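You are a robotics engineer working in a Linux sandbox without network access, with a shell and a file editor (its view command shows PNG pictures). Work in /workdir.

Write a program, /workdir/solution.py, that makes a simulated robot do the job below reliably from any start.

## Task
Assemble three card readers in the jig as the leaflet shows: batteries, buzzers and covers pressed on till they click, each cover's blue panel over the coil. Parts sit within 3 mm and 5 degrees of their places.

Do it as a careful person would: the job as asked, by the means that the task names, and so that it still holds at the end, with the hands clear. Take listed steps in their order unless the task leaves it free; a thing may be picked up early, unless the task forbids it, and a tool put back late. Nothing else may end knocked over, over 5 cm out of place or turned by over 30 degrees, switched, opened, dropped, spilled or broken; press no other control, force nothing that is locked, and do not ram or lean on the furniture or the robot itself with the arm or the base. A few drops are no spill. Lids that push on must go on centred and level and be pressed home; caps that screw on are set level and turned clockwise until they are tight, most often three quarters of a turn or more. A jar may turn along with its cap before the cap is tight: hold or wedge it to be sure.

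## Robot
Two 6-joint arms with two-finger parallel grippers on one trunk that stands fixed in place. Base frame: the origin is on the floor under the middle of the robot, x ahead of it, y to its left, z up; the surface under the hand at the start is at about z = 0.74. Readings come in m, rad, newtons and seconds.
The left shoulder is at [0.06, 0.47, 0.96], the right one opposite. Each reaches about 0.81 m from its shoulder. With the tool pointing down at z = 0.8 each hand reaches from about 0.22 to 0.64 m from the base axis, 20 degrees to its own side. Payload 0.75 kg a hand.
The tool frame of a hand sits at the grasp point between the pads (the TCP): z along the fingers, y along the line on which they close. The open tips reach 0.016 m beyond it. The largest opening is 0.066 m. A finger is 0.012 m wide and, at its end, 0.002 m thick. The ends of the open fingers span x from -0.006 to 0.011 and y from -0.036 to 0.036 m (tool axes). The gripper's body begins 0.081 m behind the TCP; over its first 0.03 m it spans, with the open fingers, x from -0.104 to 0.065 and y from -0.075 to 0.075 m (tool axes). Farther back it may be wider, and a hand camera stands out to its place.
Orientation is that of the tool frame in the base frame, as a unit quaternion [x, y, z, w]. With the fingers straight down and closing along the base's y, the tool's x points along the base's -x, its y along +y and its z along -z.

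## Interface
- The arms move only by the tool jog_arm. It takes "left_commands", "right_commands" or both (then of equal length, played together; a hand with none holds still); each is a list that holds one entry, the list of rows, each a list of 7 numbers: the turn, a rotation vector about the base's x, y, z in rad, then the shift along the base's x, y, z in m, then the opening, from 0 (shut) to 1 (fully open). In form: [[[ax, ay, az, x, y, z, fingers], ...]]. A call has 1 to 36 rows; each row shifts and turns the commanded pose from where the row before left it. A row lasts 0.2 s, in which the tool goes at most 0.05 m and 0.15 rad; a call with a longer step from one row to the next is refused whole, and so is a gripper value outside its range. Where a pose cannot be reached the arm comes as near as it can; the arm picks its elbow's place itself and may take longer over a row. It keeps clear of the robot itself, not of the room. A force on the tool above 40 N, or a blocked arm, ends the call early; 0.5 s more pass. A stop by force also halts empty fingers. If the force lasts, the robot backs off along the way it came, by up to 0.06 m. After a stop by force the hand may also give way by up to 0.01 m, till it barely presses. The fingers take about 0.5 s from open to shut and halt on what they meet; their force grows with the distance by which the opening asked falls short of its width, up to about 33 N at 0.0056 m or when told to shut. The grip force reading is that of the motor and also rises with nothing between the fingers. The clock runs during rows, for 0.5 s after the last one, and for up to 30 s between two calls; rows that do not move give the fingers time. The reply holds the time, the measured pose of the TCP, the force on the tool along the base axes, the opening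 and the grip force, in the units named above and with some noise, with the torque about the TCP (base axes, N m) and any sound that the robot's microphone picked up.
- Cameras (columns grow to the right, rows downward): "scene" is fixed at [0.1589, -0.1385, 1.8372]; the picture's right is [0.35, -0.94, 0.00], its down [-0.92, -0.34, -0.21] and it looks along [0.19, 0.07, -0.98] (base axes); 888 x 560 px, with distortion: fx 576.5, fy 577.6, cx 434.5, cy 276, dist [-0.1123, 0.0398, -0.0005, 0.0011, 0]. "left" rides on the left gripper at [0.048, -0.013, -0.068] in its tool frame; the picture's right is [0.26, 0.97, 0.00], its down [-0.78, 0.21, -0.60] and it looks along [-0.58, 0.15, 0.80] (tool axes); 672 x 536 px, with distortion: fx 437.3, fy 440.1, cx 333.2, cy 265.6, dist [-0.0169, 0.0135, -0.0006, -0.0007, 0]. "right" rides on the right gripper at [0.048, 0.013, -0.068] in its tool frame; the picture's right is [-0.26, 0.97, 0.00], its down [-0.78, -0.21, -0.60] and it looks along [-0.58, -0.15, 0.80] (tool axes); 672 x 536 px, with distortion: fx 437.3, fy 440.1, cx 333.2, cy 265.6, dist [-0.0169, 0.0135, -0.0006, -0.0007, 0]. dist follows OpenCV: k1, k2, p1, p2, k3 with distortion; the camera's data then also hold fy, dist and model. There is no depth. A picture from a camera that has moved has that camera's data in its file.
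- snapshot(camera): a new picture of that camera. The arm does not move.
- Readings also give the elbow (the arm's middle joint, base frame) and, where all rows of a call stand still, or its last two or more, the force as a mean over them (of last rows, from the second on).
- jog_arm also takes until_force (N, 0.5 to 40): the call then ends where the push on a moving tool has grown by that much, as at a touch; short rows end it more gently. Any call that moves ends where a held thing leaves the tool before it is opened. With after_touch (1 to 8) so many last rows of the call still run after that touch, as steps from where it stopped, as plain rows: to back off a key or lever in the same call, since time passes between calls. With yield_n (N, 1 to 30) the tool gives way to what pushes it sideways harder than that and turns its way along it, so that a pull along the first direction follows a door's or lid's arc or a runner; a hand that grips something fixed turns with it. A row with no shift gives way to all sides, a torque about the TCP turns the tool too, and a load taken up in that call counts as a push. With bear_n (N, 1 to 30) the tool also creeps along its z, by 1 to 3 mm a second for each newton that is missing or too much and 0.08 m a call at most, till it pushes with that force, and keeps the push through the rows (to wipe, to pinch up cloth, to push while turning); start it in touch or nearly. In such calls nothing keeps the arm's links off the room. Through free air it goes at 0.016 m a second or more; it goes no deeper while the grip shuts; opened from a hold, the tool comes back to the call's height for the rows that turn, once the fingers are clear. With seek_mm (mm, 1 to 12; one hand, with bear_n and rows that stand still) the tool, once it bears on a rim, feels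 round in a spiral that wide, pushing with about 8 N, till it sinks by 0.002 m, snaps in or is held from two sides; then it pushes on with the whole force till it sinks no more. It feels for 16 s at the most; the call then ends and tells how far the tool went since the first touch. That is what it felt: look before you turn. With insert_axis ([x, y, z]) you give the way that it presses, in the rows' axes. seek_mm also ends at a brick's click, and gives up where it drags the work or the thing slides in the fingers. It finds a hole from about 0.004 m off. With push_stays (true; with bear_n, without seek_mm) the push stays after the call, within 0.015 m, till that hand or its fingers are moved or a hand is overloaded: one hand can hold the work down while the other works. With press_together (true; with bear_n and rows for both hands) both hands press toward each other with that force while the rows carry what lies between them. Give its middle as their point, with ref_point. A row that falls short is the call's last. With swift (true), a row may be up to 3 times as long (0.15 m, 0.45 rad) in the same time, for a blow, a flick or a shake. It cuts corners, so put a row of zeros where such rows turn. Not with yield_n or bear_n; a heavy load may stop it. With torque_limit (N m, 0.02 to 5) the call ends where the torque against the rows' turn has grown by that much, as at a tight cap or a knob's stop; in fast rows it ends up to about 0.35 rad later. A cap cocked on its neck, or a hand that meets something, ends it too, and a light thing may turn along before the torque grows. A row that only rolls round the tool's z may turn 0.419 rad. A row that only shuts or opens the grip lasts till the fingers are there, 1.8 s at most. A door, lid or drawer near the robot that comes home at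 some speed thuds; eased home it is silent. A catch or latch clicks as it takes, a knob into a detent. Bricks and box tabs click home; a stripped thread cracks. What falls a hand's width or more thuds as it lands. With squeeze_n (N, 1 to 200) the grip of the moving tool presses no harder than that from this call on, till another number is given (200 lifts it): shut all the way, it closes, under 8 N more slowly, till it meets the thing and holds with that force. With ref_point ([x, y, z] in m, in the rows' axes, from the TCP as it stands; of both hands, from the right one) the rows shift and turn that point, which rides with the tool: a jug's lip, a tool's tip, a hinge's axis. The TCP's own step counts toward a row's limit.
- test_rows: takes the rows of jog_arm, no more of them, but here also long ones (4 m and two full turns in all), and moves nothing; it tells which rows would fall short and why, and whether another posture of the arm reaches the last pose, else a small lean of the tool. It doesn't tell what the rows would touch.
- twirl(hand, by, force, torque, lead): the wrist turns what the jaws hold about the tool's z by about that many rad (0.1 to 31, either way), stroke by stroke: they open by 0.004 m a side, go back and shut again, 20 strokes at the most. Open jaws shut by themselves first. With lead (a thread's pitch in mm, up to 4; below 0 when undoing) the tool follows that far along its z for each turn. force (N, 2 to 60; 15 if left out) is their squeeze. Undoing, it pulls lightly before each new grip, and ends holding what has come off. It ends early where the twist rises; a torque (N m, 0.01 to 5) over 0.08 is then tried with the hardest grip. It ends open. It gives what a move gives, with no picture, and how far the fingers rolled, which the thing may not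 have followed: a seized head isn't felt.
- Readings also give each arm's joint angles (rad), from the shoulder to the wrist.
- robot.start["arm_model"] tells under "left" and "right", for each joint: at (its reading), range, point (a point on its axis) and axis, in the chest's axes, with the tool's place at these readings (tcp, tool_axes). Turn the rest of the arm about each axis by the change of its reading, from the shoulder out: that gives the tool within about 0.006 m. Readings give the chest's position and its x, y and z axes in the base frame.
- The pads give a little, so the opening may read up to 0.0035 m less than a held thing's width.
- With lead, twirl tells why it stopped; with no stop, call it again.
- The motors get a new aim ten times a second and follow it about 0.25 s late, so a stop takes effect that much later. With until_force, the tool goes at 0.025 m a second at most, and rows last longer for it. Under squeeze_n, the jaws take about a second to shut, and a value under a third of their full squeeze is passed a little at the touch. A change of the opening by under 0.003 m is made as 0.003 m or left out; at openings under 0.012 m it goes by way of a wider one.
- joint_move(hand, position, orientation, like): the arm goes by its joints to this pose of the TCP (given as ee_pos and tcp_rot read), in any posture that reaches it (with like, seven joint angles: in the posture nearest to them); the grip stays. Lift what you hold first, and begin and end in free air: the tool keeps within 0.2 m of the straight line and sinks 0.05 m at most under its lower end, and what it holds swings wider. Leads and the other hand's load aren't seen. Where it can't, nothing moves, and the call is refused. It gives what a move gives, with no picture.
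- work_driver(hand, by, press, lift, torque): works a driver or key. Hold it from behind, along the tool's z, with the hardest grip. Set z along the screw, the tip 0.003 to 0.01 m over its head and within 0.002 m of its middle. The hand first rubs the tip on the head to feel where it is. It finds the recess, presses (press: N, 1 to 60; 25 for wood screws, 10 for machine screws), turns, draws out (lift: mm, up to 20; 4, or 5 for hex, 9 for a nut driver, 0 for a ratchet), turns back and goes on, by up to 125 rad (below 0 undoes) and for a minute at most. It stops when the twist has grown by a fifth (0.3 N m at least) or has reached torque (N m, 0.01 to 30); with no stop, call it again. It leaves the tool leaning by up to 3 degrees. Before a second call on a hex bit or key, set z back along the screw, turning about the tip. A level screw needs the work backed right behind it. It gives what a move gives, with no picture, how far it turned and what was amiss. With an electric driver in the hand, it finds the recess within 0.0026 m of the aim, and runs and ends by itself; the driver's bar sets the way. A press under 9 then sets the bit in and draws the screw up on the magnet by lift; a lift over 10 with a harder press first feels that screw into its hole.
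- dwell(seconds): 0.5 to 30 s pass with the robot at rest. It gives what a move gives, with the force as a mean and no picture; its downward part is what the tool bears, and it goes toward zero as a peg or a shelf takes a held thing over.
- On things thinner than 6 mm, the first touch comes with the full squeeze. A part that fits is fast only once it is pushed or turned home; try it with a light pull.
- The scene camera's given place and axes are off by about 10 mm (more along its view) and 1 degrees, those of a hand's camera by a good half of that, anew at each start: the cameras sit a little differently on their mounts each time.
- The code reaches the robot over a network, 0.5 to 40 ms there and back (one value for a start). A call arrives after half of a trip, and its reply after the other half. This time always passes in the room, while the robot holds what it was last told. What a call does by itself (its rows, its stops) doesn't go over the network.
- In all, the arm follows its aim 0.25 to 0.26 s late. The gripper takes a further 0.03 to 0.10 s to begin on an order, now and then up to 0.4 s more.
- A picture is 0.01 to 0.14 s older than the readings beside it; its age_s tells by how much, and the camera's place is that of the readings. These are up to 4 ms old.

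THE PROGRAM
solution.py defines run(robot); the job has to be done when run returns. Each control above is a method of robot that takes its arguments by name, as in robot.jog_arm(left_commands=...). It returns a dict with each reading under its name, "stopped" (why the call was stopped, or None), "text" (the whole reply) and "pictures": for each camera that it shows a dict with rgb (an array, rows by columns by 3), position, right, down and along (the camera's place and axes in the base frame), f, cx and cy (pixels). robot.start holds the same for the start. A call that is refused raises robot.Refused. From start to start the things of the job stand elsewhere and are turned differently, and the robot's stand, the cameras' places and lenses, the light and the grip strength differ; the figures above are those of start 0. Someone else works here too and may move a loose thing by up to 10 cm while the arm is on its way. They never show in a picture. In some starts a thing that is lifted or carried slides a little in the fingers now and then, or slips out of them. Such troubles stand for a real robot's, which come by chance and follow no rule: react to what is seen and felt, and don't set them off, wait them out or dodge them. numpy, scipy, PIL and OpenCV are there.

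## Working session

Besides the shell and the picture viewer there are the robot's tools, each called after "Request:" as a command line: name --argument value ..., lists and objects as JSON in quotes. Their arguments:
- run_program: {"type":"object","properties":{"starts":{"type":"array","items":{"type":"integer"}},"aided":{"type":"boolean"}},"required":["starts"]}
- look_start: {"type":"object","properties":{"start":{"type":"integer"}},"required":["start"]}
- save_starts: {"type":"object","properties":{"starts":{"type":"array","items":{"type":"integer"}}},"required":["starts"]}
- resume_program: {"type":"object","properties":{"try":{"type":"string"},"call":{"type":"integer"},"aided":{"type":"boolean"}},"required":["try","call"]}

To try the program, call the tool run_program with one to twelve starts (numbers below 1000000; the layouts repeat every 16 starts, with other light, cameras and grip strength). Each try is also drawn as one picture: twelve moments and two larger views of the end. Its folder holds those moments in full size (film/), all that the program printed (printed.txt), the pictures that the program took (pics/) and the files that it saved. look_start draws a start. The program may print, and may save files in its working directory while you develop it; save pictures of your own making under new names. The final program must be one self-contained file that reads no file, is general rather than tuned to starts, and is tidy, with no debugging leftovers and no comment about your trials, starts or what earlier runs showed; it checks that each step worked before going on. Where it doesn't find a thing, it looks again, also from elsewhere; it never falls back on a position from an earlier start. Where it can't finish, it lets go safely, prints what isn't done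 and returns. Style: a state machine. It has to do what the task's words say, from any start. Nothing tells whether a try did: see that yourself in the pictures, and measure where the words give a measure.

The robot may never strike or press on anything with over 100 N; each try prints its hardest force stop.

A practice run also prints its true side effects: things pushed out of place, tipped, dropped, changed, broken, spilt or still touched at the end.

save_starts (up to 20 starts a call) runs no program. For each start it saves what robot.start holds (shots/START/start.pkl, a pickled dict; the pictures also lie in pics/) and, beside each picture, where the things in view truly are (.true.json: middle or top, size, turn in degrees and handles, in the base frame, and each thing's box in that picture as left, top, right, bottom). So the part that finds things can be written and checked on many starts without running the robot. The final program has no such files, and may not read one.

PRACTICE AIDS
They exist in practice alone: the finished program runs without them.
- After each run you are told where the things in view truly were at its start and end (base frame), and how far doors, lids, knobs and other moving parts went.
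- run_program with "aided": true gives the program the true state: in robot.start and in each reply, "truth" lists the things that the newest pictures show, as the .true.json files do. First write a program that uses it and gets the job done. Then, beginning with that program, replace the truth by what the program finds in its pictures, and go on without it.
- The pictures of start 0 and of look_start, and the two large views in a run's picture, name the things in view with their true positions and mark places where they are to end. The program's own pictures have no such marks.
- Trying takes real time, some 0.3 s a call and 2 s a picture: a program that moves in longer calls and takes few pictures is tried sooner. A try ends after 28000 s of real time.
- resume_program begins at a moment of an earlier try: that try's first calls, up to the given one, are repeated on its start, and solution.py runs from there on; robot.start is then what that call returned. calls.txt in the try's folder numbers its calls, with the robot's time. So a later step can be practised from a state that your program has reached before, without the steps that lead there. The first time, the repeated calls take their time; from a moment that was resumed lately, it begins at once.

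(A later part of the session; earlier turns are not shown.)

```bash
cd /workdir && cp -r src src_035 && cat src/j_plan.py
```

```text
# ---------------------------------------------------------------- planning

HOVER = 35 * MM
JIG_TO_WALL = 0.238
STAGING_COST, RESCUE_COST, DRAGGING_COST = 6.0, 20.0, 25.0
ROOMY, TIGHT = 1.5 * MM, 0.5 * MM

# Where a part is gripped, in mm: (yaw of the hand, width) pairs, places along it, lowest tip, rolls in degrees.
GRIPS = {
    'chassis': (((90, 54), (270, 54)), (0, -20, 20), 1.4, (0, -5, 5)),
    'board': (((90, 42), (270, 42)), (-3, -7, 2), 0.3, (0,)),
    'battery': (((90, 18), (0, 32)), (0,), 7.6, (0, -10, 10)),
    'buzzer': (((0, 16),), (0,), 7.6, (0,)),
    'cover': (((90, 54), (270, 54)), (0, -20, 20), 6.0, (0, -6, 6, -12, 12)),
}
AWKWARD_GRIPS = {
    'chassis': (((90, 54), (270, 54)), (0, -15, 15, -30, 30, -42, 42), 3.0, (0, -10, 10)),
    'board': (((90, 42), (270, 42), (0, 56), (180, 56)), (-3, -12, -21, 5), 1.2, (0, -10, 10, -20, 20)),
    'battery': (((90, 18), (0, 32)), (0, -4, 4), 7.0, (0, -10, 10)),
    'buzzer': (((0, 16),), (0,), 7.0, (0, -10, 10)),
    'cover': (((90, 54), (270, 54)), (0, -15, 15, -30, 30, -42, 42), 11.0, (0, -10, 10)),
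}

# How a part that lay askew may be let go: its slant in degrees, its height in mm, and the cost of that.
RESTS = dict.fromkeys(SMALL, ((0, 0, 0), (12, 0, 0.5), (24, 0, 2), (90, 0, 12), (102, 0, 12.5), (114, 0, 14),
                              (180, 0, 24)))
RESTS['board'] = (0, 0, 0), (50, 35, 8), (62, 25, 9), (62, 35, 11), (62, 45, 14), (180, 0, 42)
PRESS_POINTS = {'chassis': (0, 10, 11.9), 'board': (0, -4, 4.4), 'battery': (0, 0, 14), 'buzzer': (0, 0, 14),
                'cover': (0, 0, 21)}


def rim_points(outline, z, spacing):
    """Points round a polygon at a height, all in mm, as metres."""
    runs = [np.linspace(a, b, int(norm(b - a) / spacing) + 2)[:-1] for a, b in zip(outline, np.roll(outline, -1, 0))]
    points = np.vstack(runs)
    return np.c_[points, np.full(len(points), z)] * MM


def finger_points(opening):
    half = np.vstack([rim_points(finger_section(opening / MM, back), 16 - back, 3 + back / 4)
                      for back in (0, 2, 4, 7, 10, 14, 19, 25, 32, 40, 50, 62)])
    return np.vstack([half, half * [1, -1, 1]])


BODY_POINTS = np.vstack([rim_points(rect(-30, 65, -75, 75), -81, 10), rim_points(rect(-102, -30, -25, 25), -95, 10),
                         rim_points(rect(-111, 65, -25, 25), -117, 12), rim_points(rect(-45, 65, -75, 75), -125, 15),
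                         rim_points(circle(0, 0, 55, 12), -200, 40)])
HAND_CORNERS = np.vstack([rim_points(rect(-2, 9, -35, 35), 16, 99), BODY_POINTS])
HAND_CORNERS = HAND_CORNERS[ConvexHull(HAND_CORNERS).vertices]


def hull_points(shape):
    outline = rect(shape.low[0], shape.high[0], shape.low[1], shape.high[1]) / MM
    return np.vstack([rim_points(outline, z / MM, 8) for z in (shape.low[2], shape.high[2])])


def view_cost(tools):
    """Leaning hands and grazing views are both worse."""
    lean = np.arccos(np.clip(-tools[..., 2, 2], -1, 1))
    slant = np.arccos(np.clip(0.47 * tools[..., 2, 0] - 0.88 * tools[..., 2, 2], -1, 1))
    return (lean / (35 * DEG)) ** 2 + (np.maximum(slant - 45 * DEG, 0) / (18 * DEG)) ** 2


class Grasp:
    """The tool's pose in a part's frame as the fingers close, and once the part has settled between them."""

    def __init__(self, yaw, pitch, roll, width, along, lowest):
        def placed(rotation):
            pose = frame(rotation=rotation)
            tips = carry(pose, finger_points(width))[:, 2].min()
            place = along * np.abs([np.cos(yaw), np.sin(yaw)])
            return frame(np.r_[place - carry(pose, TIP - 2 * MM * UP)[:2], lowest - tips], rotation)

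        self.pose, self.held, self.width = placed(hand_down(yaw, pitch, roll)), placed(hand_down(yaw, pitch)), width
        self.oddness = (roll / (5 * DEG)) ** 2 + (along / 0.016) ** 2 + 0.3 * (width < 0.02)
        self.cost = view_cost(self.held) + self.oddness


def grasps_of(sides, places, lowest, rolls):
    return [Grasp(yaw * DEG, pitch * DEG, roll * DEG, width * MM, along * MM, lowest * MM)
            for yaw, width in sides for pitch in range(-40, 51, 5) for roll in rolls for along in places]


def tilts_of(kind):
    """Level and slightly tilted poses in which a part can be let go in its seat, each with its cost."""
    tilts = [(0.0, np.eye(4))]
    for turn in np.array([[2, 0, 0], [4, 0, 0], [0, 3, 0], [0, 6, 0]]) * DEG:
        lift = np.abs(turn) @ SHAPES[kind].high[[1, 0, 2]]
        if lift < 2.3 * MM:
            tilts += [(1.5 + 0.8 * (lift / MM) ** 2, frame(lift * UP, spin(way * turn))) for way in (1, -1)]
    return sorted(tilts, key=lambda tilt: tilt[0])


def rests_of(kind, axis):
    """Poses in which a part can be let go on the bench, turned about one of its axes, each with its cost."""
    return [(cost, shifted(SHAPES[kind].resting(spin(angle * DEG * way * axis)), height * MM * UP))
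            for angle, height, cost in RESTS.get(kind, [(0, 0, 0)]) for way in ((1, -1) if angle % 180 else (1,))]


def tumbles_of(kind, axis):
    """The turns after which a part offers the same width to fingers that close along one of its axes."""
    turns = np.outer([0, 0.5, 1, 1.5], axis) if kind in SMALL else np.outer([0, 1], np.cross(axis, UP))
    return [SHAPES[kind].turned(spin(np.pi * turn)) for turn in turns]


def lookouts_of(arm):
    """Poses high over the near half of the bench."""
    poses = [frame([x, y * arm.side, z], hand_down(yaw * DEG, pitch * DEG))
             for x in (0.22, 0.29, 0.36, 0.43) for y in np.arange(0.06, 0.6, 0.1)
             for z, pitch in ((1.0, -24), (0.95, -12), (0.95, 0), (0.95, 12)) for yaw in (-60, 0, 60)]
    return [pose for pose in poses if arm.reaches(pose, -0.1) and carry(pose, BODY_POINTS)[:, 0].max() < 0.55]


class Move:
    """Takes a part to a seat or, with none, to a spot on the bench; with no grasp, by dragging it.

    `rest` is the part's pose on the spot, `lie` its pose in the seat as it is let go."""

    def __init__(self, cost, arm, part, grasp=None, turn=None, seat=None, spot=None, rest=np.eye(4)):
        self.cost, self.arm, self.part, self.grasp, self.turn = cost, arm, part, grasp, turn
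        self.seat, self.spot, self.rest, self.lie = seat, spot, rest, None

    @property
    def tool(self):
        return self.part.pose @ self.turn @ self.grasp.pose


class Planner:
    """Weighs the ways to grip, carry and set down a part. A cost is infinite where a way is barred."""

    def __init__(self, world):
        self.world = world
        self.grasps = {kind: grasps_of(*grips) for kind, grips in GRIPS.items()}
        self.turns = {kind: np.array([frame(rotation=rot_z(2 * np.pi * k / count)) for k in range(count)])
                      for kind, count in SYMMETRY.items()}
        self.tilts = {kind: tilts_of(kind) for kind in GRIPS}
        self.fingers, self.setbacks = {}, []
        self.lookouts = [(arm, pose) for arm in world.arms for pose in lookouts_of(arm)]

    def room(self, points):
        """How far each point is from the robot's platform, the bases of its arms and the wall behind the bench."""
        x, y, z = np.moveaxis(points, -1, 0)
        platform = np.maximum(x - 0.18, z - 0.835)
        bases = np.maximum(np.hypot(x - 0.06, np.abs(y) - 0.47) - 0.13, z - 1)
        wall = JIG_TO_WALL - carry(inv(levelled(self.world.jig.pose)), points)[..., 1]
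        return np.minimum(np.minimum(platform, bases), wall)

    def gap(self, points, skip=()):
        """The least distance of some points from the known things, up to 2 cm."""
        gap, low, high = 0.02, points.min(0), points.max(0)
        for thing in self.world.things:
            if thing not in skip and not isinstance(thing.parent, Arm):
                pose = thing.pose
                middle = carry(pose, thing.shape.middle)
                margin = 0.006 + min(thing.doubt, 0.03) if thing.kind == 'leaflet' else 0
                if norm(middle - np.clip(middle, low, high)) < thing.shape.radius + 0.02 + margin:
                    gap = min(gap, thing.shape.distance(carry(inv(pose), points), 0.02 + margin) - margin)
        return gap

    def finger_gap(self, tool, opening, skip=()):
        key = round(opening / MM)
        if key not in self.fingers:
            self.fingers[key] = finger_points(key * MM)
        return self.gap(carry(tool, self.fingers[key]), skip)

    def body_gap(self, tool, skip=()):
        points = carry(tool, BODY_POINTS)
        return min(self.gap(points, skip), points[:, 2].min() - TABLE_Z)

    def opening(self, tool, width, skip, margin=ROOMY):
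        """The widest useful opening at which the hand fits round a part on the bench, or None."""
        if self.body_gap(tool, skip) < 6 * MM or self.room(carry(tool, HAND_CORNERS)).min() < 8 * MM:
            return None
        for spare in (12, 8, 5):
            opening = min(width + spare * MM, WIDEST)
            gap = self.finger_gap(tool, opening, skip)
            if gap > ROOMY:
                break
        return opening if gap > margin else None

    def grip_opening(self, tool, width, part, margin=ROOMY):
        """The same for a hand that is to come straight down round a part, which may lie askew."""
        tips = carry(tool, TIP + np.outer([-1, 1], [0, width / 2 + 6 * MM, 0]))
        fits = tips[:, 2].min() > TABLE_Z - 2 * MM and abs(tool[2, 1]) < np.sin(25 * DEG)
        return self.opening(tool, width, [part], margin) if fits else None

    def fits_seat(self, tool, width, skip, margin=0.4 * MM):
        return self.body_gap(tool, skip) > 3.6 * MM + margin and all(
            self.finger_gap(tool, width + spare, skip) > margin for spare in (0, 4 * MM))

    def release_opening(self, arm, width):
        """How far the fingers can open from the part that they hold, or None if walls stand close by."""
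        openings = [min(width + spare * MM, WIDEST) for spare in (12, 8, 6)]
        return next((opening for opening in openings if self.finger_gap(arm.pose, opening) > MM), None)

    def strain(self, arm, tools):
        """How near the arm is to its limits, or to where it had trouble; infinite where it cannot work."""
        joints, above = arm.solve(tools), tools.copy()
        above[..., 2, 3] += HOVER
        room = self.room(HAND_CORNERS @ tools[..., :3, :3].swapaxes(-1, -2) + tools[..., None, :3, 3]).min(-1)
        _, shoulder, elbow, _, pitch, roll = np.moveaxis(joints, -1, 0)
        excess = [3 * (shoulder - 1.1), 0.9 - elbow, 3 * (0.65 - elbow), elbow - 2.35, 0.6 - pitch, pitch - 1.9,
                  np.abs(roll) - 2.6, 20 * (0.035 - room)]
        strain = ((np.maximum(excess, 0) / 0.25) ** 2).sum(0)
        for pose in [pose for hand, pose in self.setbacks if hand is arm]:
            turned = 3 - (tools[..., :3, :3] * pose[:3, :3]).sum((-1, -2))
            strain = strain + 1.5 * np.exp(-(norm(tools[..., :2, 3] - pose[:2, 3]) / 0.04) ** 2 - turned / 0.07)
        return np.where(arm.reaches(tools) & arm.reaches(above) & (room > 0.012), strain, np.inf)

    def options(self, arm, kind, pose, held, fits):
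        """For each grasp the cost and the best of the part's like turns, with the part at this pose.

        A part never sits in the fingers quite as planned, so poses at the very end of a joint's range cost more."""
        grasps, turns = self.grasps[kind], self.turns[kind]
        tools = pose @ turns[:, None] @ np.array([grasp.held if held else grasp.pose for grasp in grasps])
        strains = self.strain(arm, tools) + 2 * ~arm.reaches(tools, -0.02)
        costs, best = np.full(len(grasps), np.inf), np.zeros(len(grasps), int)
        for g in np.flatnonzero(np.isfinite(strains).any(0)):
            for t in np.argsort(strains[:, g]):
                if np.isfinite(strains[t, g]) and fits(tools[t, g], grasps[g].width):
                    costs[g], best[g] = strains[t, g], t
                    break
        return costs, best

    def spots(self, part):
        """Poses for a part on the bench as [place, yaw], how cramped each is, and where small parts are in the way."""
        world = self.world
        free = world.bare.astype(np.uint8)
        movable = [thing for thing in world.things if thing.loose and thing.kind in ('battery', 'buzzer')] + [part]
        for thing in sorted(world.things, key=lambda thing: thing not in movable):
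            covered = fill_shape(np.zeros_like(free), thing.shape, thing.pose,
                                 lambda points: (points[:, :2] - AREA_LOW) / MAP_CELL)
            if thing not in movable:
                free[covered > 0] = 0
            elif thing.pose[2, 3] < TABLE_Z + 2 * MM:
                free[cv2.dilate(covered, np.ones((5, 5), np.uint8)) > 0] = 1
        room = cv2.distanceTransform(np.pad(free, 1), cv2.DIST_L2, 5)[1:-1, 1:-1] * MAP_CELL
        half = part.shape.high[:2]
        places = world.cells[::2, ::2][room[::2, ::2] > half[0] + 0.01]
        poses = np.array([frame([0, 0, TABLE_Z], rot_z(yaw)) for yaw in np.arange(24) * 15 * DEG])
        poses = np.repeat(poses[None], len(places), 0)
        poses[..., :2, 3] = places[:, None]
        outline = rim_points(rect(*np.outer(half / MM, [-1, 1]).ravel()), 0, 12)
        points = poses[..., None, :2, 3] + outline[:, :2] @ poses[..., :2, :2].swapaxes(-1, -2)
        cells = np.clip(np.round((points - AREA_LOW) / MAP_CELL).astype(int), 0, np.array(room.shape[::-1]) - 1)
        room, blocked = room[cells[..., 1], cells[..., 0]].min(-1), {}
        for thing in movable:
            if thing is not part:
                local = ((thing.middle[:2] - poses[..., :2, 3])[..., None, :] @ poses[..., :2, :2])[..., 0, :]
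                gap = norm(np.maximum(np.abs(local) - half, 0)) - norm(thing.shape.high[:2])
                blocked[thing] = gap < 0.008
                room = np.where(blocked[thing], room, np.minimum(room, gap + 0.006))
        return poses, np.where(room > 0.011, (np.maximum(0.028 - room, 0) / 0.012) ** 2, np.inf), blocked

    def via_spots(self, kind, poses, usable, ends):
        """The cheapest grasp between each spot and one end of a journey: its cost, arm and number."""
        grasps, count = self.grasps[kind], SYMMETRY[kind]
        best = np.full(usable.shape + (3,), np.inf)
        for a, (arm, costs) in enumerate(zip(self.world.arms, ends)):
            near = usable & (norm(poses[..., :3, 3] - arm.kinematics.shoulder) < 0.8)
            leans = {}
            for g in np.argsort(costs)[:np.isfinite(costs).sum()]:
                leans.setdefault(tuple(np.round(grasps[g].held[:3, :3].ravel(), 3)), g)
            for g in leans.values():
                cost = np.full(usable.shape, np.inf)
                cost[near] = costs[g] + self.strain(arm, poses[near] @ grasps[g].held)
                cost = np.tile(cost.reshape(len(cost), count, -1).min(1), count)
                better = cost < best[..., 0]
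                best[better] = np.c_[cost[better], np.tile([a, g], (better.sum(), 1))]
        return best

    def picks(self, part):
        return [self.options(arm, part.kind, part.pose, False,
                             lambda *hand: not part.tumbled and self.grip_opening(*hand, part))
                for arm in self.world.arms]

    def drops(self, seat, parts):
        """For each arm and each grasp the cost of putting a part into a seat."""
        own = np.array([grasp.cost for grasp in self.grasps[seat.kind]])
        costs = np.full((len(self.world.arms), len(own)), np.inf)
        for cost, tilt in self.tilts[seat.kind]:
            if costs.min() > 2 * cost:
                costs = np.minimum(costs, [cost + own + self.options(
                    arm, seat.kind, seat.pose @ tilt, True, lambda *hand: self.fits_seat(*hand, parts))[0]
                    for arm in self.world.arms])
        return costs

    def next_move(self, parts, seats):
        """The cheapest way to bring one of these parts to one of these seats, or nearer to it."""
        kind, arms = parts[0].kind, self.world.arms
        grasps, turns = self.grasps[kind], self.turns[kind]
        picks = {part: self.picks(part) for part in parts}
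        drops = {seat: self.drops(seat, parts) for seat in seats}
        moves = []
        for part in parts:
            for seat in seats:
                for arm, (costs, best), drop in zip(arms, picks[part], drops[seat]):
                    totals = costs + drop + 2 * part.failures
                    g = np.argmin(totals)
                    moves.append(Move(totals[g], arm, part, grasps[g], turns[best[g]], seat))
        if min(move.cost for move in moves) > STAGING_COST:
            for part in parts:
                moves += self.to_bench(part, picks[part], np.min(list(drops.values()), 0))
        if min(move.cost for move in moves) == np.inf:
            for part in parts:
                moves += self.to_bench(part, picks[part], liking=self.liking_for_the_middle)
        if min(move.cost for move in moves) > DRAGGING_COST:
            for part in parts:
                if np.min([costs for costs, _ in picks[part]]) > STAGING_COST or not part.level:
                    moves += self.rescues(part) + (self.drags(part) if part.level else [])
        move = min(moves, key=lambda move: move.cost)
        return move if np.isfinite(move.cost) else None

    def liking_for_the_middle(self, part, places):
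        distances = norm(places - [0.33, 0])
        return np.where(distances < norm(part.middle[:2] - [0.33, 0]) - 0.05, 10 * distances, np.inf)

    def to_bench(self, part, picks, drops=None, liking=None):
        """A move to a spot from which one of `drops` follows, or to one that is liked; a list of one move or none.

        If a small part lies on the best spot, the move is the one that puts that part aside."""
        kind, arms, grasps = part.kind, self.world.arms, self.grasps[part.kind]
        poses, total, blocked = self.spots(part)
        total += sum(blocked.values()) * (1e3 if liking else STAGING_COST) + STAGING_COST + 2 * part.failures
        if liking:
            total += liking(part, poses[..., :2, 3])
        if not (total < 1e3).any():
            return []
        own = np.array([grasp.cost for grasp in grasps])
        legs = [self.via_spots(kind, poses, total < 1e3, [costs + 0.6 * own for costs, _ in picks])]
        if drops is not None:
            legs.append(self.via_spots(kind, poses, np.isfinite(legs[0][..., 0]), drops))
        total += sum(leg[..., 0] for leg in legs)
        for index in zip(*np.unravel_index(np.argsort(total, axis=None)[:600], total.shape)):
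            if total[index] > 1e3:
                break
            spot, blockers = poses[index], [thing for thing, mask in blocked.items() if mask[index]]
            hands = [leg[index][1:].astype(int) for leg in legs]
            if any(self.best_tool(arms[a], kind, spot, grasps[g].held,
                                  lambda tool: self.opening(tool, grasps[g].width, [part] + blockers)) is None
                   for a, g in hands):
                continue
            if not blockers:
                a, g = hands[0]
                return [Move(total[index], arms[a], part, grasps[g], self.turns[kind][picks[a][1][g]], spot=spot)]
            moves = self.to_bench(blockers[0], self.picks(blockers[0]), liking=lambda thing, places: np.where(
                norm(places - spot[:2, 3]) > 0.13, 8 * norm(places - thing.middle[:2]), np.inf))
            for move in moves:
                move.cost = total[index]
            return moves
        return []

    def awkward_picks(self, arm, part, grasps):
        """The best way to grip a part that lies anyhow for each slant of the hand on it: cost, grasp and turn."""
        tumbles = np.stack([tumbles_of(part.kind, grasp.held[:3, 1]) for grasp in grasps], 1)
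        turns = self.turns[part.kind][:, None, None] @ tumbles
        tools = part.pose @ turns @ np.array([grasp.pose for grasp in grasps])
        costs = self.strain(arm, tools) + view_cost(tools) + [0.3 * grasp.oddness for grasp in grasps]
        costs += (np.maximum(np.abs(tools[..., 2, 1]) - np.sin(13 * DEG), 0) / 0.08) ** 2
        picks = {}
        for t, q, g in zip(*np.unravel_index(np.argsort(costs, axis=None)[:(costs < 30).sum()], costs.shape)):
            slant, grasp = (q, *np.round(grasps[g].held[:3, :3].ravel(), 3)), grasps[g]
            if slant not in picks and self.grip_opening(tools[t, q, g], grasp.width, part, TIGHT):
                tight = self.grip_opening(tools[t, q, g], grasp.width, part) is None
                picks[slant] = costs[t, q, g] + 3 * tight, grasp, turns[t, q, g]
        return picks.values()

    def rescues(self, part):
        """A move that lays an awkward part on open bench, upright or nearer to it; a list of one move or none."""
        poses, cramped, blocked = self.spots(part)
        cramped += 1e3 * sum(blocked.values()) + 5 * norm(poses[..., :2, 3] - [0.35, 0]) + 2 * part.failures
        some = RANDOM.permutation(np.flatnonzero(cramped < 1e3))[:1500]
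        poses, cramped = poses.reshape(-1, 4, 4)[some], cramped.ravel()[some]
        grasps = grasps_of(*AWKWARD_GRIPS[part.kind])
        ways = [(cost + more + view_cost(rest @ turn @ grasp.held), arm, grasp, turn, rest)
                for arm in self.world.arms for cost, grasp, turn in self.awkward_picks(arm, part, grasps)
                for more, rest in rests_of(part.kind, (turn @ grasp.held)[:3, 1])]
        moves, least = [], 60.0
        for cost, arm, grasp, turn, rest in sorted(ways, key=lambda way: way[0]):
            if cost < least:
                tools = poses @ rest @ turn @ grasp.held
                costs = cost + cramped + self.strain(arm, tools) + (1 + poses[:, 0, :3] @ rest[:3, 2])
                for k in np.argsort(costs)[:min((costs < least).sum(), 20)]:
                    if self.opening(shifted(tools[k], -5 * MM * UP), grasp.width, [part]):
                        least = costs[k]
                        moves = [Move(RESCUE_COST + least, arm, part, grasp, turn, spot=poses[k], rest=rest)]
                        break
        return moves

    def drags(self, part):
        """A move that drags a part over the bench to where it is easier to grip; a list of one move or none."""
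        poses, total, blocked = self.spots(part)
        shifts = (poses[..., :3, 3] - part.pose[:3, 3]) * [1, 1, 0]
        usable = (poses[..., :3, 0] @ part.pose[:3, 0] > np.cos(8 * DEG)) & (np.abs(norm(shifts) - 0.065) < 0.035)
        own = np.array([grasp.cost for grasp in self.grasps[part.kind]])
        total += self.via_spots(part.kind, poses, usable, [own, own])[..., 0] + 20 * norm(shifts)
        total[~usable | (sum(blocked.values()) > 0)] = np.inf
        hull = carry(part.pose, hull_points(part.shape))
        tools = [self.press_tool(arm, part)[0] for arm in self.world.arms]
        for index in zip(*np.unravel_index(np.argsort(total, axis=None)[:np.isfinite(total).sum()], total.shape)):
            way = np.linspace(0, shifts[index], 5)[1:]
            if self.gap(np.vstack(hull + way[:, None]), [part]) < min(5 * MM, self.gap(hull, [part])):
                continue
            for arm, tool in zip(self.world.arms, tools):
                if tool is not None and all(np.isfinite(self.strain(arm, shifted(tool, shift)))
                                            and self.body_gap(shifted(tool, shift)) > 6 * MM for shift in way):
                    return [Move(DRAGGING_COST + total[index], arm, part, spot=poses[index])]
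        return []

    def best_tool(self, arm, kind, pose, hold, fits):
        """The tool's best pose, among a part's like turns, for the part at a pose with the tool at `hold` in it."""
        tools = pose @ self.turns[kind] @ hold
        strains = self.strain(arm, tools) + 0.02 * norm(arm.solve(tools) - arm.joints) + 20 * tools[:, 2, 1] ** 2
        return next((tools[k] for k in np.argsort(strains) if np.isfinite(strains[k]) and fits(tools[k])), None)

    def seat_tool(self, arm, seat, hold, width, skip=()):
        """The tool's pose that brings a part to its seat, a little tilted if need be."""
        best, least = None, np.inf
        for cost, tilt in self.tilts[seat.kind]:
            tool = None if cost > least else self.best_tool(arm, seat.kind, seat.pose @ tilt, hold,
                                                            lambda tool: self.fits_seat(tool, width, skip, -0.4 * MM))
            if tool is not None and cost + self.strain(arm, tool) < least:
                best, least = tool, cost + self.strain(arm, tool)
        return best

    def spot_for(self, arm, width, rest):
        """A spot on the bench where an arm can put down what it holds."""
        part = arm.held
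        poses, costs, blocked = self.spots(part)
        tools = poses @ rest @ inv(part.value)
        costs += self.strain(arm, tools) + 5 * norm(poses[..., :2, 3] - part.middle[:2]) + 1e3 * sum(blocked.values())
        for index in zip(*np.unravel_index(np.argsort(costs, axis=None)[:600], costs.shape)):
            if costs[index] < 1e3 and self.opening(tools[index], width, [part]):
                return poses[index]
        return None

    def press_tool(self, arm, part):
        """The tool's pose with the shut fingertips on a part, leaning along the arm, and the point that touches."""
        top = carry(part.pose, np.array(PRESS_POINTS[part.kind]) * MM)
        way, tips = top - arm.kinematics.shoulder, rim_points(rect(-1.5, 8.5, -1.6, 1.6), 16, 1)
        options = []
        for pitch in np.arange(0, 61, 5) * DEG:
            for twist in np.arange(-150, 151, 30) * DEG:
                rotation = hand_down(np.arctan2(way[1], way[0]), pitch) @ rot_z(twist)
                heights = tips @ rotation[2]
                point = tips[heights < heights.min() + 0.3 * MM].mean(0)
                tool = frame(top - rotation @ point, rotation)
                cost = 2 * self.strain(arm, tool) + (pitch / (25 * DEG)) ** 2 + 0.3 * abs(twist - arm.joints[5])
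                options.append((cost, tool, point))
        for cost, tool, point in sorted(options, key=lambda option: option[0]):
            if np.isfinite(cost) and self.body_gap(tool) > 8 * MM and self.finger_gap(tool, 0, [part]) > 2 * MM:
                return tool, point
        return None, None

    def arm_for(self, part):
        """The arm that reaches the top of a part with the least strain, or None."""
        tools = {arm: self.press_tool(arm, part)[0] for arm in self.world.arms}
        arms = [arm for arm, tool in tools.items() if tool is not None]
        return min(arms, key=lambda arm: self.strain(arm, tools[arm]), default=None)

    def lookout(self, arms, weights):
        """One of these arms and a pose, not used before, from which the most shows of the map's weighted cells."""
        world, windows = self.world, {}
        rays = np.dstack([*np.meshgrid(np.arange(-20, 21) / 25, np.arange(-16, 17) / 25), np.ones((33, 41))])
        for arm in arms:
            owners = first_hits([(fingers_shape(WIDEST), inv(arm.camera.value))], rays.reshape(-1, 3))[3]
            window = (owners.reshape(33, 41) < 0) & (np.abs(rays) < [0.75, 0.59, 2]).all(-1)
            windows[arm] = cv2.erode(window.astype(np.uint8), np.ones((3, 3), np.uint8))
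        weights = (weights * world.within(*world.bench()))[::4, ::4]
        points = np.dstack([world.cells[::4, ::4], np.full(weights.shape, TABLE_Z)])

        def gain(arm, pose):
            camera = pose @ arm.camera.value
            seen = carry(inv(camera), points)
            cells = np.clip(np.round(25 * seen[..., :2] / np.maximum(seen[..., 2:], 0.01)) + [20, 16], 0, [40, 32])
            shown = windows[arm][cells[..., 1].astype(int), cells[..., 0].astype(int)]
            return (weights * shown * world.clarity(camera[:3, 3], 4)).sum() * (0.6 if arm.parked else 1)

        gains = [gain(arm, pose) if arm in arms else -1 for arm, pose in self.lookouts]
        return self.lookouts.pop(int(np.argmax(gains)))

    def route(self, arm, goal):
        """Joint angles through which an arm reaches a pose, well clear of everything."""
        load = carry(arm.held.value, hull_points(arm.held.shape)) if arm.held else np.zeros((0, 3))
        hand = np.vstack([BODY_POINTS, finger_points(max(arm.width, arm.grip * WIDEST))[::3], load])

        def clearance(joints):
            points = carry(arm.tool(joints), hand)
            return min(self.gap(points), points[:, 2].min() - TABLE_Z - 0.02, self.room(points).min() - 0.005)

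        def drawn_in(pose, height, back):
            inward = unit(np.r_[arm.kinematics.shoulder[:2] - pose[:2, 3], 0])
            return shifted(pose, back * inward + max(height - pose[2, 3], 0) * UP)

        start, end = arm.pose, arm.solve(goal)
        needed, routes = min(0.016, clearance(arm.joints), clearance(end)) - 0.002, []
        for rise, back in ((None, 0), (0, 0), (0.025, 0), (0.05, 0.02), (0.07, 0.08), (0.1, 0.16)):
            height = min(max(start[2, 3], goal[2, 3]), 0.85) + (rise or 0)
            vias = [] if rise is None else [drawn_in(pose, height, back) for pose in (start, goal)]
            knots = [arm.joints] + [np.clip(arm.solve(via), JOINT_LOW, JOINT_HIGH) for via in vias] + [end]
            path = np.vstack([np.linspace(a, b, int(np.abs(b - a).max() / 0.06) + 3) for a, b in zip(knots, knots[1:])])
            routes.append((min(map(clearance, path)), knots[1:]))
            if routes[-1][0] >= needed:
                break
        return max(routes, key=lambda route: route[0])[1]
```

```bash
cd /workdir && cat src/k_job.py
```

```text
# ----------------------------------------------------------------- the job

CLICKING = ('battery', 'buzzer', 'cover')
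SEAT_PLACES = {'board': (0, 22, 12.2), 'battery': (-12.5, -30.1, 8.9), 'buzzer': (12.5, -32.05, 8.9),
               'cover': (0, 0, 8.9)}
RIMS = {'chassis': 6 * MM, 'board': 5.8 * MM, 'battery': 5 * MM, 'buzzer': 5.2 * MM, 'cover': 9.1 * MM}
PRESS_FORCES = {'chassis': (6,), 'board': (6,), 'battery': (4, 7, 10, 13, 16, 2, 8, 12, 16),
                'buzzer': (4, 7, 10, 13, 16, 2, 8, 12, 16), 'cover': (7, 12, 16, 20, 24)}
MOST_PRESSES, MOST_SEARCHES, MOST_TROUBLES = 3, 5, 25


class Seat:
    """The place of one part: a nest of the jig, or a place in that nest's chassis."""

    def __init__(self, world, kind, nest, chassis=None):
        self.world, self.kind, self.nest, self.chassis = world, kind, nest, chassis
        place = SEAT_PLACES[kind] if chassis else ((nest - 1) * NEST_PITCH, 0, PAD_TOP)
        self.place, self.part, self.done = frame(np.array(place) * MM), None, False
        self.presses, self.misses = 0, 0

    def __str__(self):
        return f'the {self.kind} of reader {self.nest + 1}'

    @property
    def base(self):
        return self.chassis.part if self.chassis else self.world.jig

    @property
    def pose(self):
        return self.base.pose @ self.place

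    def like(self, pose):
        """Of the poses at which a part sits here, the one nearest to this pose."""
        yaw = yaw_of(inv(self.pose) @ pose)
        return self.pose @ frame(rotation=rot_z(yaw - wrap(yaw, 2 * np.pi / SYMMETRY[self.kind])))

    def offset(self, pose):
        """How far a part at this pose is from its place: sideways, in height, in tilt and in turn."""
        six = six_of(inv(self.like(pose)) @ pose)
        return norm(six[:2]), six[2], norm(six[3:5]), abs(six[5]) * (self.kind != 'buzzer')

    def takes(self, pose):
        """Whether a part at this pose needs no more than a push."""
        side, _, tilt, turn = self.offset(pose)
        return side < 2.5 * MM and turn < 4.5 * DEG and tilt < 45 * DEG


class Job:
    """The state machine. Each state is a method that returns the next one."""

    def __init__(self, robot):
        self.robot, self.world = robot, World(robot)
        self.planner = Planner(self.world)
        nests = [Seat(self.world, 'chassis', nest) for nest in range(READERS)]
        self.seats = nests + [Seat(self.world, kind, nest.nest, nest) for kind in ORDER[1:] for nest in nests]
        self.move, self.searches, self.troubles = None, 0, 0

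    def run(self):
        """Whatever goes wrong in a state leads to a recovery and, if that does not help, to a safe end."""
        state = self.take_bearings
        while state:
            try:
                state = state()
            except Exception as trouble:
                print(f'{state.__name__}: {trouble}')
                self.troubles += 1
                if state == self.abandon:
                    state = self.report
                else:
                    state = self.recover if self.troubles < MOST_TROUBLES + 3 else self.abandon

    # Getting about

    def go(self, arm, goal):
        if not arm.in_step:
            arm.sync()
        arm.parked, arm.miss = False, np.zeros(3)
        arm.follow(self.planner.route(arm, goal), rest=2)

    def park(self, arm):
        if not arm.parked:
            self.go(arm, frame([0.28, 0.47 * arm.side, 0.97], hand_down()))
            arm.parked = True

    def travel(self, arm, goal):
        for other in self.world.arms:
            if other is not arm:
                self.park(other)
        self.go(arm, goal)

    def rise(self, arm, height=HOVER):
        arm.line(shifted(arm.pose, height * UP), rest=2)

    def look_out(self, arms, weights):
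        arm, pose = self.planner.lookout(arms, weights)
        arm.grip = 1.0
        self.travel(arm, pose)
        return self.world.look(arm)

    def look_round(self):
        self.look_out(self.world.arms, self.world.unseen).review().discover()

    def look_closely(self, arm, part):
        arm.grip = 1.0
        tool = self.planner.press_tool(arm, part)[0]
        poses = [shifted(tool, (1 - share) * HOVER * UP) @ frame(share * np.array([0.008, 0, -HOVER - 0.005]))
                 for share in (1, 0.5, 0)]
        self.travel(arm, next((pose for pose in poses if arm.reaches(pose)), poses[-1]))
        return self.world.look(arm)

    def look_holding(self, place):
        """Checks the held part and the things round a place."""
        arm = self.move.arm
        if arm.width < self.move.grasp.width / 2:
            raise Trouble(f'the {arm.held.kind} left the fingers')
        for _ in range(2):
            sight = self.world.look(arm)
            if sight.check_hold():
                return sight.review(place[:3, 3], 0.08)
        raise Trouble(f'the {arm.held.kind} has turned in the fingers')

    def check_bearings(self, seen):
        if not seen & {self.world.jig, self.move.seat.base}:
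            self.world.oriented = False
            raise Trouble(f'the place for {self.move.seat} does not show')

    def let_go(self, pose, spread, parent=None):
        """Opens the fingers and rises. Between walls they only loosen till they are higher up, or a tip may jam."""
        arm, width = self.move.arm, self.move.grasp.width
        opening = self.planner.release_opening(arm, width)
        arm.open(opening or width + 2 * MM)
        for _ in range(2):
            if arm.squeeze > 1.5:
                arm.open(arm.width + 3 * MM)
        arm.held.put(pose, spread, parent)
        arm.held = None
        if opening is None:
            self.rise(arm, 4 * MM)
            arm.open(width + 6 * MM)
        self.rise(arm, HOVER if opening else HOVER - 4 * MM)

    def touch(self, arm, part):
        """Sets the shut fingertips on top of a part. Returns the point of the tool that touches."""
        tool, point = self.planner.press_tool(arm, part)
        if tool is None:
            raise Trouble(f'no room to press on the {part.kind}')
        arm.grip = 0.0
        self.travel(arm, shifted(tool, 20 * MM * UP))
        arm.open(0)
        arm.line_up(tool, point, MM, 5 * MM)
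        arm.lower(shifted(tool, -5 * MM * UP), point, 2 * MM, 5 * MM)
        return point

    # States

    def take_bearings(self):
        """A part can be mistaken for its neighbour, so each arm finds the jig before it looks at any."""
        world = self.world
        world.start_anew()
        for arm in world.arms[::-1]:
            for _ in range(5):
                sight = self.look_out([arm], norm(world.cells - world.jig.pose[:2, 3]) < 0.16)
                if sight.find_jig():
                    break
            else:
                raise Trouble(f'the {arm.name} hand does not find the jig')
            sight.review().discover()
        world.oriented = True
        return self.survey

    def survey(self):
        """Looks over the bench till all parts are found."""
        for number in range(12):
            if number < 4 or self.world.missing():
                self.look_round()
        return self.choose

    def find_leaflet(self):
        """The lines printed on the leaflet look like its edges, so its ends are found from the bare bench."""
        world = self.world
        for end in (1, -1, 1, -1):
            shifts = world.leaflet_shifts()
            if np.ptp(shifts) > 0.045:
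                world.wonder(carry(world.behind_jig(shifts.mean()), [0.23 * end, -0.03, 0]), 0.04)
                self.look_round()
        world.leaflet.put(world.behind_jig(world.leaflet_shifts().mean()), spread_of((12, 14, 0.5), (0.7, 0.2, 3)))
        return self.choose

    def choose(self):
        """Decides what is to be done next for the first kind of part that is not yet in all of its seats."""
        world, waiting = self.world, [seat for seat in self.seats if not seat.done]
        if not waiting or self.troubles >= MOST_TROUBLES:
            return self.finish
        if not world.oriented:
            return self.take_bearings
        if world.leaflet.doubt > LEAFLET_FOUND:
            return self.find_leaflet
        world.tidy()
        kind = waiting[0].kind
        parts = world.loose(kind)
        for part in parts:
            if part.fallen:
                self.move, part.fallen = Move(0, self.planner.arm_for(part), part), False
                return self.visit if self.move.arm else self.choose
        if not world.missing():
            self.searches = 0
        elif self.searches < MOST_SEARCHES or not parts:
            return self.search
        astray = [part for part in parts if part.pose[2, 3] > TABLE_Z + FOAM_HEIGHT + 4 * MM or not part.level]
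        self.move = self.planner.next_move(astray or parts, [seat for seat in waiting if seat.kind == kind])
        if self.move is None:
            self.look_round()
            raise Trouble(f'no way to bring a {kind} to its place')
        if self.move.grasp is None:
            return self.drag
        return self.preview if self.move.seat and kind in LARGE else self.approach

    def search(self):
        """Looks for a missing part from a new place."""
        self.searches += 1
        self.troubles += self.searches > MOST_SEARCHES
        if self.searches % 4 == 3:
            self.world.widen_search()
        self.look_round()
        return self.choose

    def visit(self):
        """Takes a close look at a part that fell. One that lies in an open seat is inspected there."""
        arm, place = self.move.arm, self.move.part.middle
        self.troubles += 0.25
        sight = self.look_closely(arm, self.move.part)
        part = self.move.part = sight.reconsider(self.move.part)
        sight.discover(place, 0.13)
        if part is None or norm(part.middle - place) > 0.04:
            return self.choose
        part.fallen = False
        for seat in self.seats:
            if seat.kind == part.kind and not seat.done and seat.takes(part.pose):
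                self.move.seat, seat.part, seat.presses, arm.clicked = seat, part, 0, False
                part.put(part.pose, spread_of(1, 2), seat.base)
                return self.inspect
        return self.choose

    def drag(self):
        """Drags a part that cannot be gripped where it lies."""
        arm, part, expected = self.move.arm, self.move.part, self.move.part.middle
        self.troubles += 1
        if part not in self.look_closely(arm, part).review(expected, 0.1).seen:
            return self.choose
        point = self.touch(arm, part)
        start, shift = arm.pose, (self.move.spot[:3, 3] - part.pose[:3, 3]) * [1, 1, 0]
        for share in np.linspace(0, 1, 6):
            arm.lean(arm.solve(shifted(start, share * shift)), point, -3 * UP)
        self.world.forget(part)
        self.rise(arm)
        arm.open(WIDEST)
        self.world.look(arm).discover(expected, 0.15)
        return self.choose

    def preview(self):
        """A large part in the hand hides its seat, so the empty hand looks there first."""
        arm, part, grasp, seat = self.move.arm, self.move.part, self.move.grasp, self.move.seat
        tool = self.planner.seat_tool(arm, seat, grasp.held, grasp.width, [part])
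        if tool is None:
            raise Trouble(f'something is in the way of {seat}')
        arm.grip = 1.0
        self.travel(arm, shifted(tool, HOVER * UP))
        self.check_bearings(self.world.look(arm).review(seat.pose[:3, 3], 0.08).seen)
        return self.approach if part in self.world.things else self.choose

    def approach(self):
        """Comes over the part and makes sure that it is still there."""
        arm, part, grasp = self.move.arm, self.move.part, self.move.grasp
        arm.grip = min(1.0, (grasp.width + 12 * MM) / WIDEST)
        self.travel(arm, shifted(self.move.tool, HOVER * UP))
        expected = part.middle
        sight = self.world.look(arm).review(expected, 0.1)
        if part not in sight.seen and part in self.world.things:
            self.world.forget(part)
        sight.discover(expected, 0.13)
        if part not in sight.seen:
            self.troubles += 0.5
            return self.choose
        opening = self.planner.grip_opening(self.move.tool, grasp.width, part, TIGHT)
        if opening is None or not arm.reaches(self.move.tool, 0.05):
            self.troubles += 0.25
            return self.choose
        arm.open(opening)
        return self.grip

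    def grip(self):
        """Grips and lifts the part, and measures how it sits in the fingers."""
        arm, part, grasp = self.move.arm, self.move.part, self.move.grasp
        tips = carry(self.move.tool, finger_points(grasp.width))[:, 2].min()
        top = min(part.shape.heights(part.pose).max() - tips, HOVER - 12 * MM)
        across = (part.pose @ self.move.turn @ grasp.held)[:3, 1]
        way = (UP - across[2] * across) / (1 - across[2] ** 2)
        part.failures += 1
        arm.line_up(shifted(self.move.tool, top * way), TIP, 2 * MM, 6 * MM)
        if not self.world.look(arm).measure(part, on_bench(part.pose, NUDGED)):
            raise Trouble(f'the {part.kind} is not under the hand')
        arm.line_up(shifted(self.move.tool, top * way), TIP, MM)
        if arm.lower(self.move.tool, TIP, 4 * MM, top / 2, way) > 2.5 * MM:
            raise Trouble(f'the fingers do not get down beside the {part.kind}')
        if part.kind == 'board':
            # Closing in two steps keeps a board from riding up the finger that meets it first.
            arm.open(grasp.width + MM)
        arm.open(0)
        if not -4.5 * MM < arm.width - grasp.width < 2 * MM:
            raise Trouble(f'the fingers did not close on the {part.kind}')
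        hold = frame((inv(arm.pose) @ part.pose)[:3, 3] * [1, 0, 1], inv(self.move.turn @ grasp.held)[:3, :3])
        part.put(arm.pose @ hold, between_fingers(hold, GRIPPED), arm)
        part.failures -= 1
        arm.held, arm.hold_picture = part, None
        self.rise(arm)
        self.look_holding(part.pose)
        return self.bring

    def bring(self):
        """Carries the part over its seat, or over its spot on the bench."""
        move = self.move
        arm, hold, width = move.arm, inv(move.part.value), move.grasp.width
        if move.seat:
            tool = self.planner.seat_tool(arm, move.seat, hold, width)
        else:
            tool = self.planner.best_tool(arm, move.part.kind, move.spot @ move.rest, hold,
                                          lambda tool: self.planner.opening(tool, width, [move.part]))
        if tool is None or self.troubles >= MOST_TROUBLES:
            move.grasp.cost += 3
            return self.put_aside
        move.lie = move.seat and inv(move.seat.pose) @ tool @ move.part.value
        self.travel(arm, shifted(tool, HOVER * UP))
        return self.insert if move.seat else self.set_down

    def put_aside(self):
        """Carries a part that cannot go where it should over some other spot on the bench."""
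        move = self.move
        move.part.failures += 1
        self.troubles += 0.5
        move.seat, move.spot = None, self.planner.spot_for(move.arm, move.grasp.width, move.rest)
        if move.spot is None:
            move.rest = move.part.shape.resting(move.part.pose[:3, :3])
            move.spot = self.planner.spot_for(move.arm, move.grasp.width, move.rest)
        if move.spot is None:
            raise Trouble(f'no room for the {move.part.kind} on the bench')
        self.travel(move.arm, shifted(move.spot @ move.rest @ inv(move.part.value), HOVER * UP))
        return self.set_down

    def set_down(self):
        """Lays the part on the bench and finds it there again."""
        arm, part, spot = self.move.arm, self.move.part, self.move.spot @ self.move.rest
        self.look_holding(spot).discover(spot[:3, 3], 0.13)
        tool = self.planner.best_tool(arm, part.kind, spot, inv(part.value),
                                      lambda tool: self.planner.opening(tool, self.move.grasp.width, [part]))
        if tool is None or self.planner.gap(carry(spot, hull_points(part.shape))) < 2 * MM:
            return self.put_aside
        point = part.value[:3, 3]
        arm.line_up(tool, point, 2 * MM, 5 * MM)
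        if arm.lower(shifted(tool, -2 * MM * UP), point, 2 * MM) > 9 * MM:
            self.world.bare[norm(self.world.cells - spot[:2, 3]) < part.shape.radius] = False
            self.rise(arm)
            return self.put_aside
        lying = frame([*part.pose[:2, 3], TABLE_Z], rot_z(yaw_of(part.pose)))
        self.let_go(lying, spread_of((3, 3, 0.3), (0.2, 0.2, 4)))
        if tilt_of(spot) > 5 * DEG:
            self.world.forget(part)
        self.world.look(arm).review(lying[:3, 3], 0.1).discover_fallen(part.kind)
        return self.choose

    def insert(self):
        """Lowers the part into its seat and lets go. A small part is pressed home while it is still held."""
        arm, part, seat = self.move.arm, self.move.part, self.move.seat
        rim, lie, width, arm.clicked = RIMS[part.kind], self.move.lie, self.move.grasp.width, False

        def goal(height):
            return shifted(seat.pose @ lie @ inv(part.value), height * UP)

        for _ in range(3):
            seen = set()
            for tolerance, lead in ((1.5 * MM, 6.5 * MM), (0.6 * MM, 4 * MM)):
                seen |= self.look_holding(seat.pose).seen
                if not arm.reaches(goal(0), 0.015) or not self.planner.fits_seat(goal(0), width, (), -MM):
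                    self.troubles += 0.25
                    return self.bring
                arm.line_up(goal(rim), part.value[:3, 3], tolerance, lead)
            if part.kind not in LARGE:
                self.check_bearings(seen)
            if arm.lower(goal(-1.5 * MM), part.value[:3, 3], 2 * MM, rim + 1.5 * MM) < 4.6 * MM:
                if part.kind in ('battery', 'buzzer'):
                    arm.push_home(part.value[:3, 3], (7, 11, 14, 17))
                break
            self.look_holding(seat.pose)
            side, height, _, _ = seat.offset(part.pose)
            if side < 2.5 * MM and height - lie[2, 3] < 3.2 * MM:
                break
            seat.misses += 1
            if seat.misses % 3:
                self.rise(arm, 12 * MM)
        seat.part, seat.presses = part, 0
        self.let_go(seat.like(part.pose), spread_of(1.5, 2.5), seat.base)
        self.world.belief.loosen(seat.base, spread_of((0.3, 0.3, 0.1), (0.1, 0.1, 0.3)) * (seat.chassis is not None))
        return self.inspect

    def inspect(self):
        """A seat is done once its part has clicked or, if it has no catch, shows level and all the way down."""
        arm, seat = self.move.arm, self.move.seat
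        part = seat.part
        for attempt in range(3):
            sight = self.world.look(arm)
            sight.measure(seat.base)
            if sight.measure(part, spread_of(5, 10)) or arm.clicked:
                break
            self.go(arm, shifted(arm.pose @ frame([-0.015, 0.02 * (-1) ** attempt, 0]), 0.02 * UP))
        else:
            seat.part = None
            self.world.forget(part)
            raise Trouble(f'{seat} does not show in its place')
        sight.review(seat.pose[:3, 3], 0.08)
        (_, height, tilt, _), near = seat.offset(part.pose), seat.takes(part.pose)
        if arm.clicked if part.kind in CLICKING else near and height < 1.8 * MM and tilt < 4 * DEG:
            seat.done = True
            return self.choose
        if near and seat.presses < MOST_PRESSES:
            return self.press
        seat.part = None
        part.put(part.pose, spread_of(1, 2))
        raise Trouble(f'{seat} does not sit in its place')

    def press(self):
        """Presses the part home with the shut fingertips."""
        arm, seat = self.move.arm, self.move.seat
        part, arm.clicked = seat.part, False
        seat.presses += 1
        point = self.touch(arm, part)
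        if carry(inv(seat.pose) @ arm.pose, point)[2] < PRESS_POINTS[part.kind][2] * MM + 4.5 * MM:
            arm.push_home(point, PRESS_FORCES[part.kind])
        self.rise(arm)
        if arm.clicked:
            part.put(seat.like(part.pose), spread_of(0.5, 0.5), seat.base)
        else:
            self.world.belief.loosen(part, spread_of(1.5, 2.5))
        arm.open(WIDEST)
        return self.inspect

    def recover(self):
        """Gets the hand into free air, finds out what it holds and takes up the work from there."""
        for arm in self.world.arms:
            if not arm.parked:
                self.planner.setbacks.append((arm, arm.pose))
            if not arm.parked and arm.pose[2, 3] < TABLE_Z + 0.09:
                if not arm.held:
                    arm.open(max(arm.width + 4 * MM, arm.grip * WIDEST))
                arm.in_step = False
                arm.jog([np.r_[0, 0, 0, 0.012 * UP]] * 4)
            if not arm.in_step:
                arm.sync()
        if self.move is None or self.move.arm is None:
            return self.choose
        arm, seat = self.move.arm, self.move.seat
        if arm.held and arm.width > self.move.grasp.width / 2:
            return self.put_aside
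        if arm.held:
            self.world.forget(arm.held)
            arm.held = None
        arm.open(WIDEST)
        if seat and seat.part and not seat.done:
            return self.inspect
        self.world.look(arm).review().discover()
        return self.choose

    def abandon(self):
        """Sets down what a hand still holds, right where it is."""
        for arm in self.world.arms:
            if arm.held:
                arm.sync()
                arm.lower(shifted(arm.pose, (TABLE_Z - arm.held.pose[2, 3]) * UP), TIP, 6 * MM)
                self.let_go(arm.held.pose, STEADY)
        return self.finish()

    def finish(self):
        """Takes the hands clear of the work."""
        for arm in self.world.arms:
            self.park(arm)
        return self.report

    def report(self):
        missing = [str(seat) for seat in self.seats if not seat.done]
        print('Not done: ' + ', '.join(missing) if missing else 'All three card readers are assembled.')


def run(robot):
    Job(robot).run()
```

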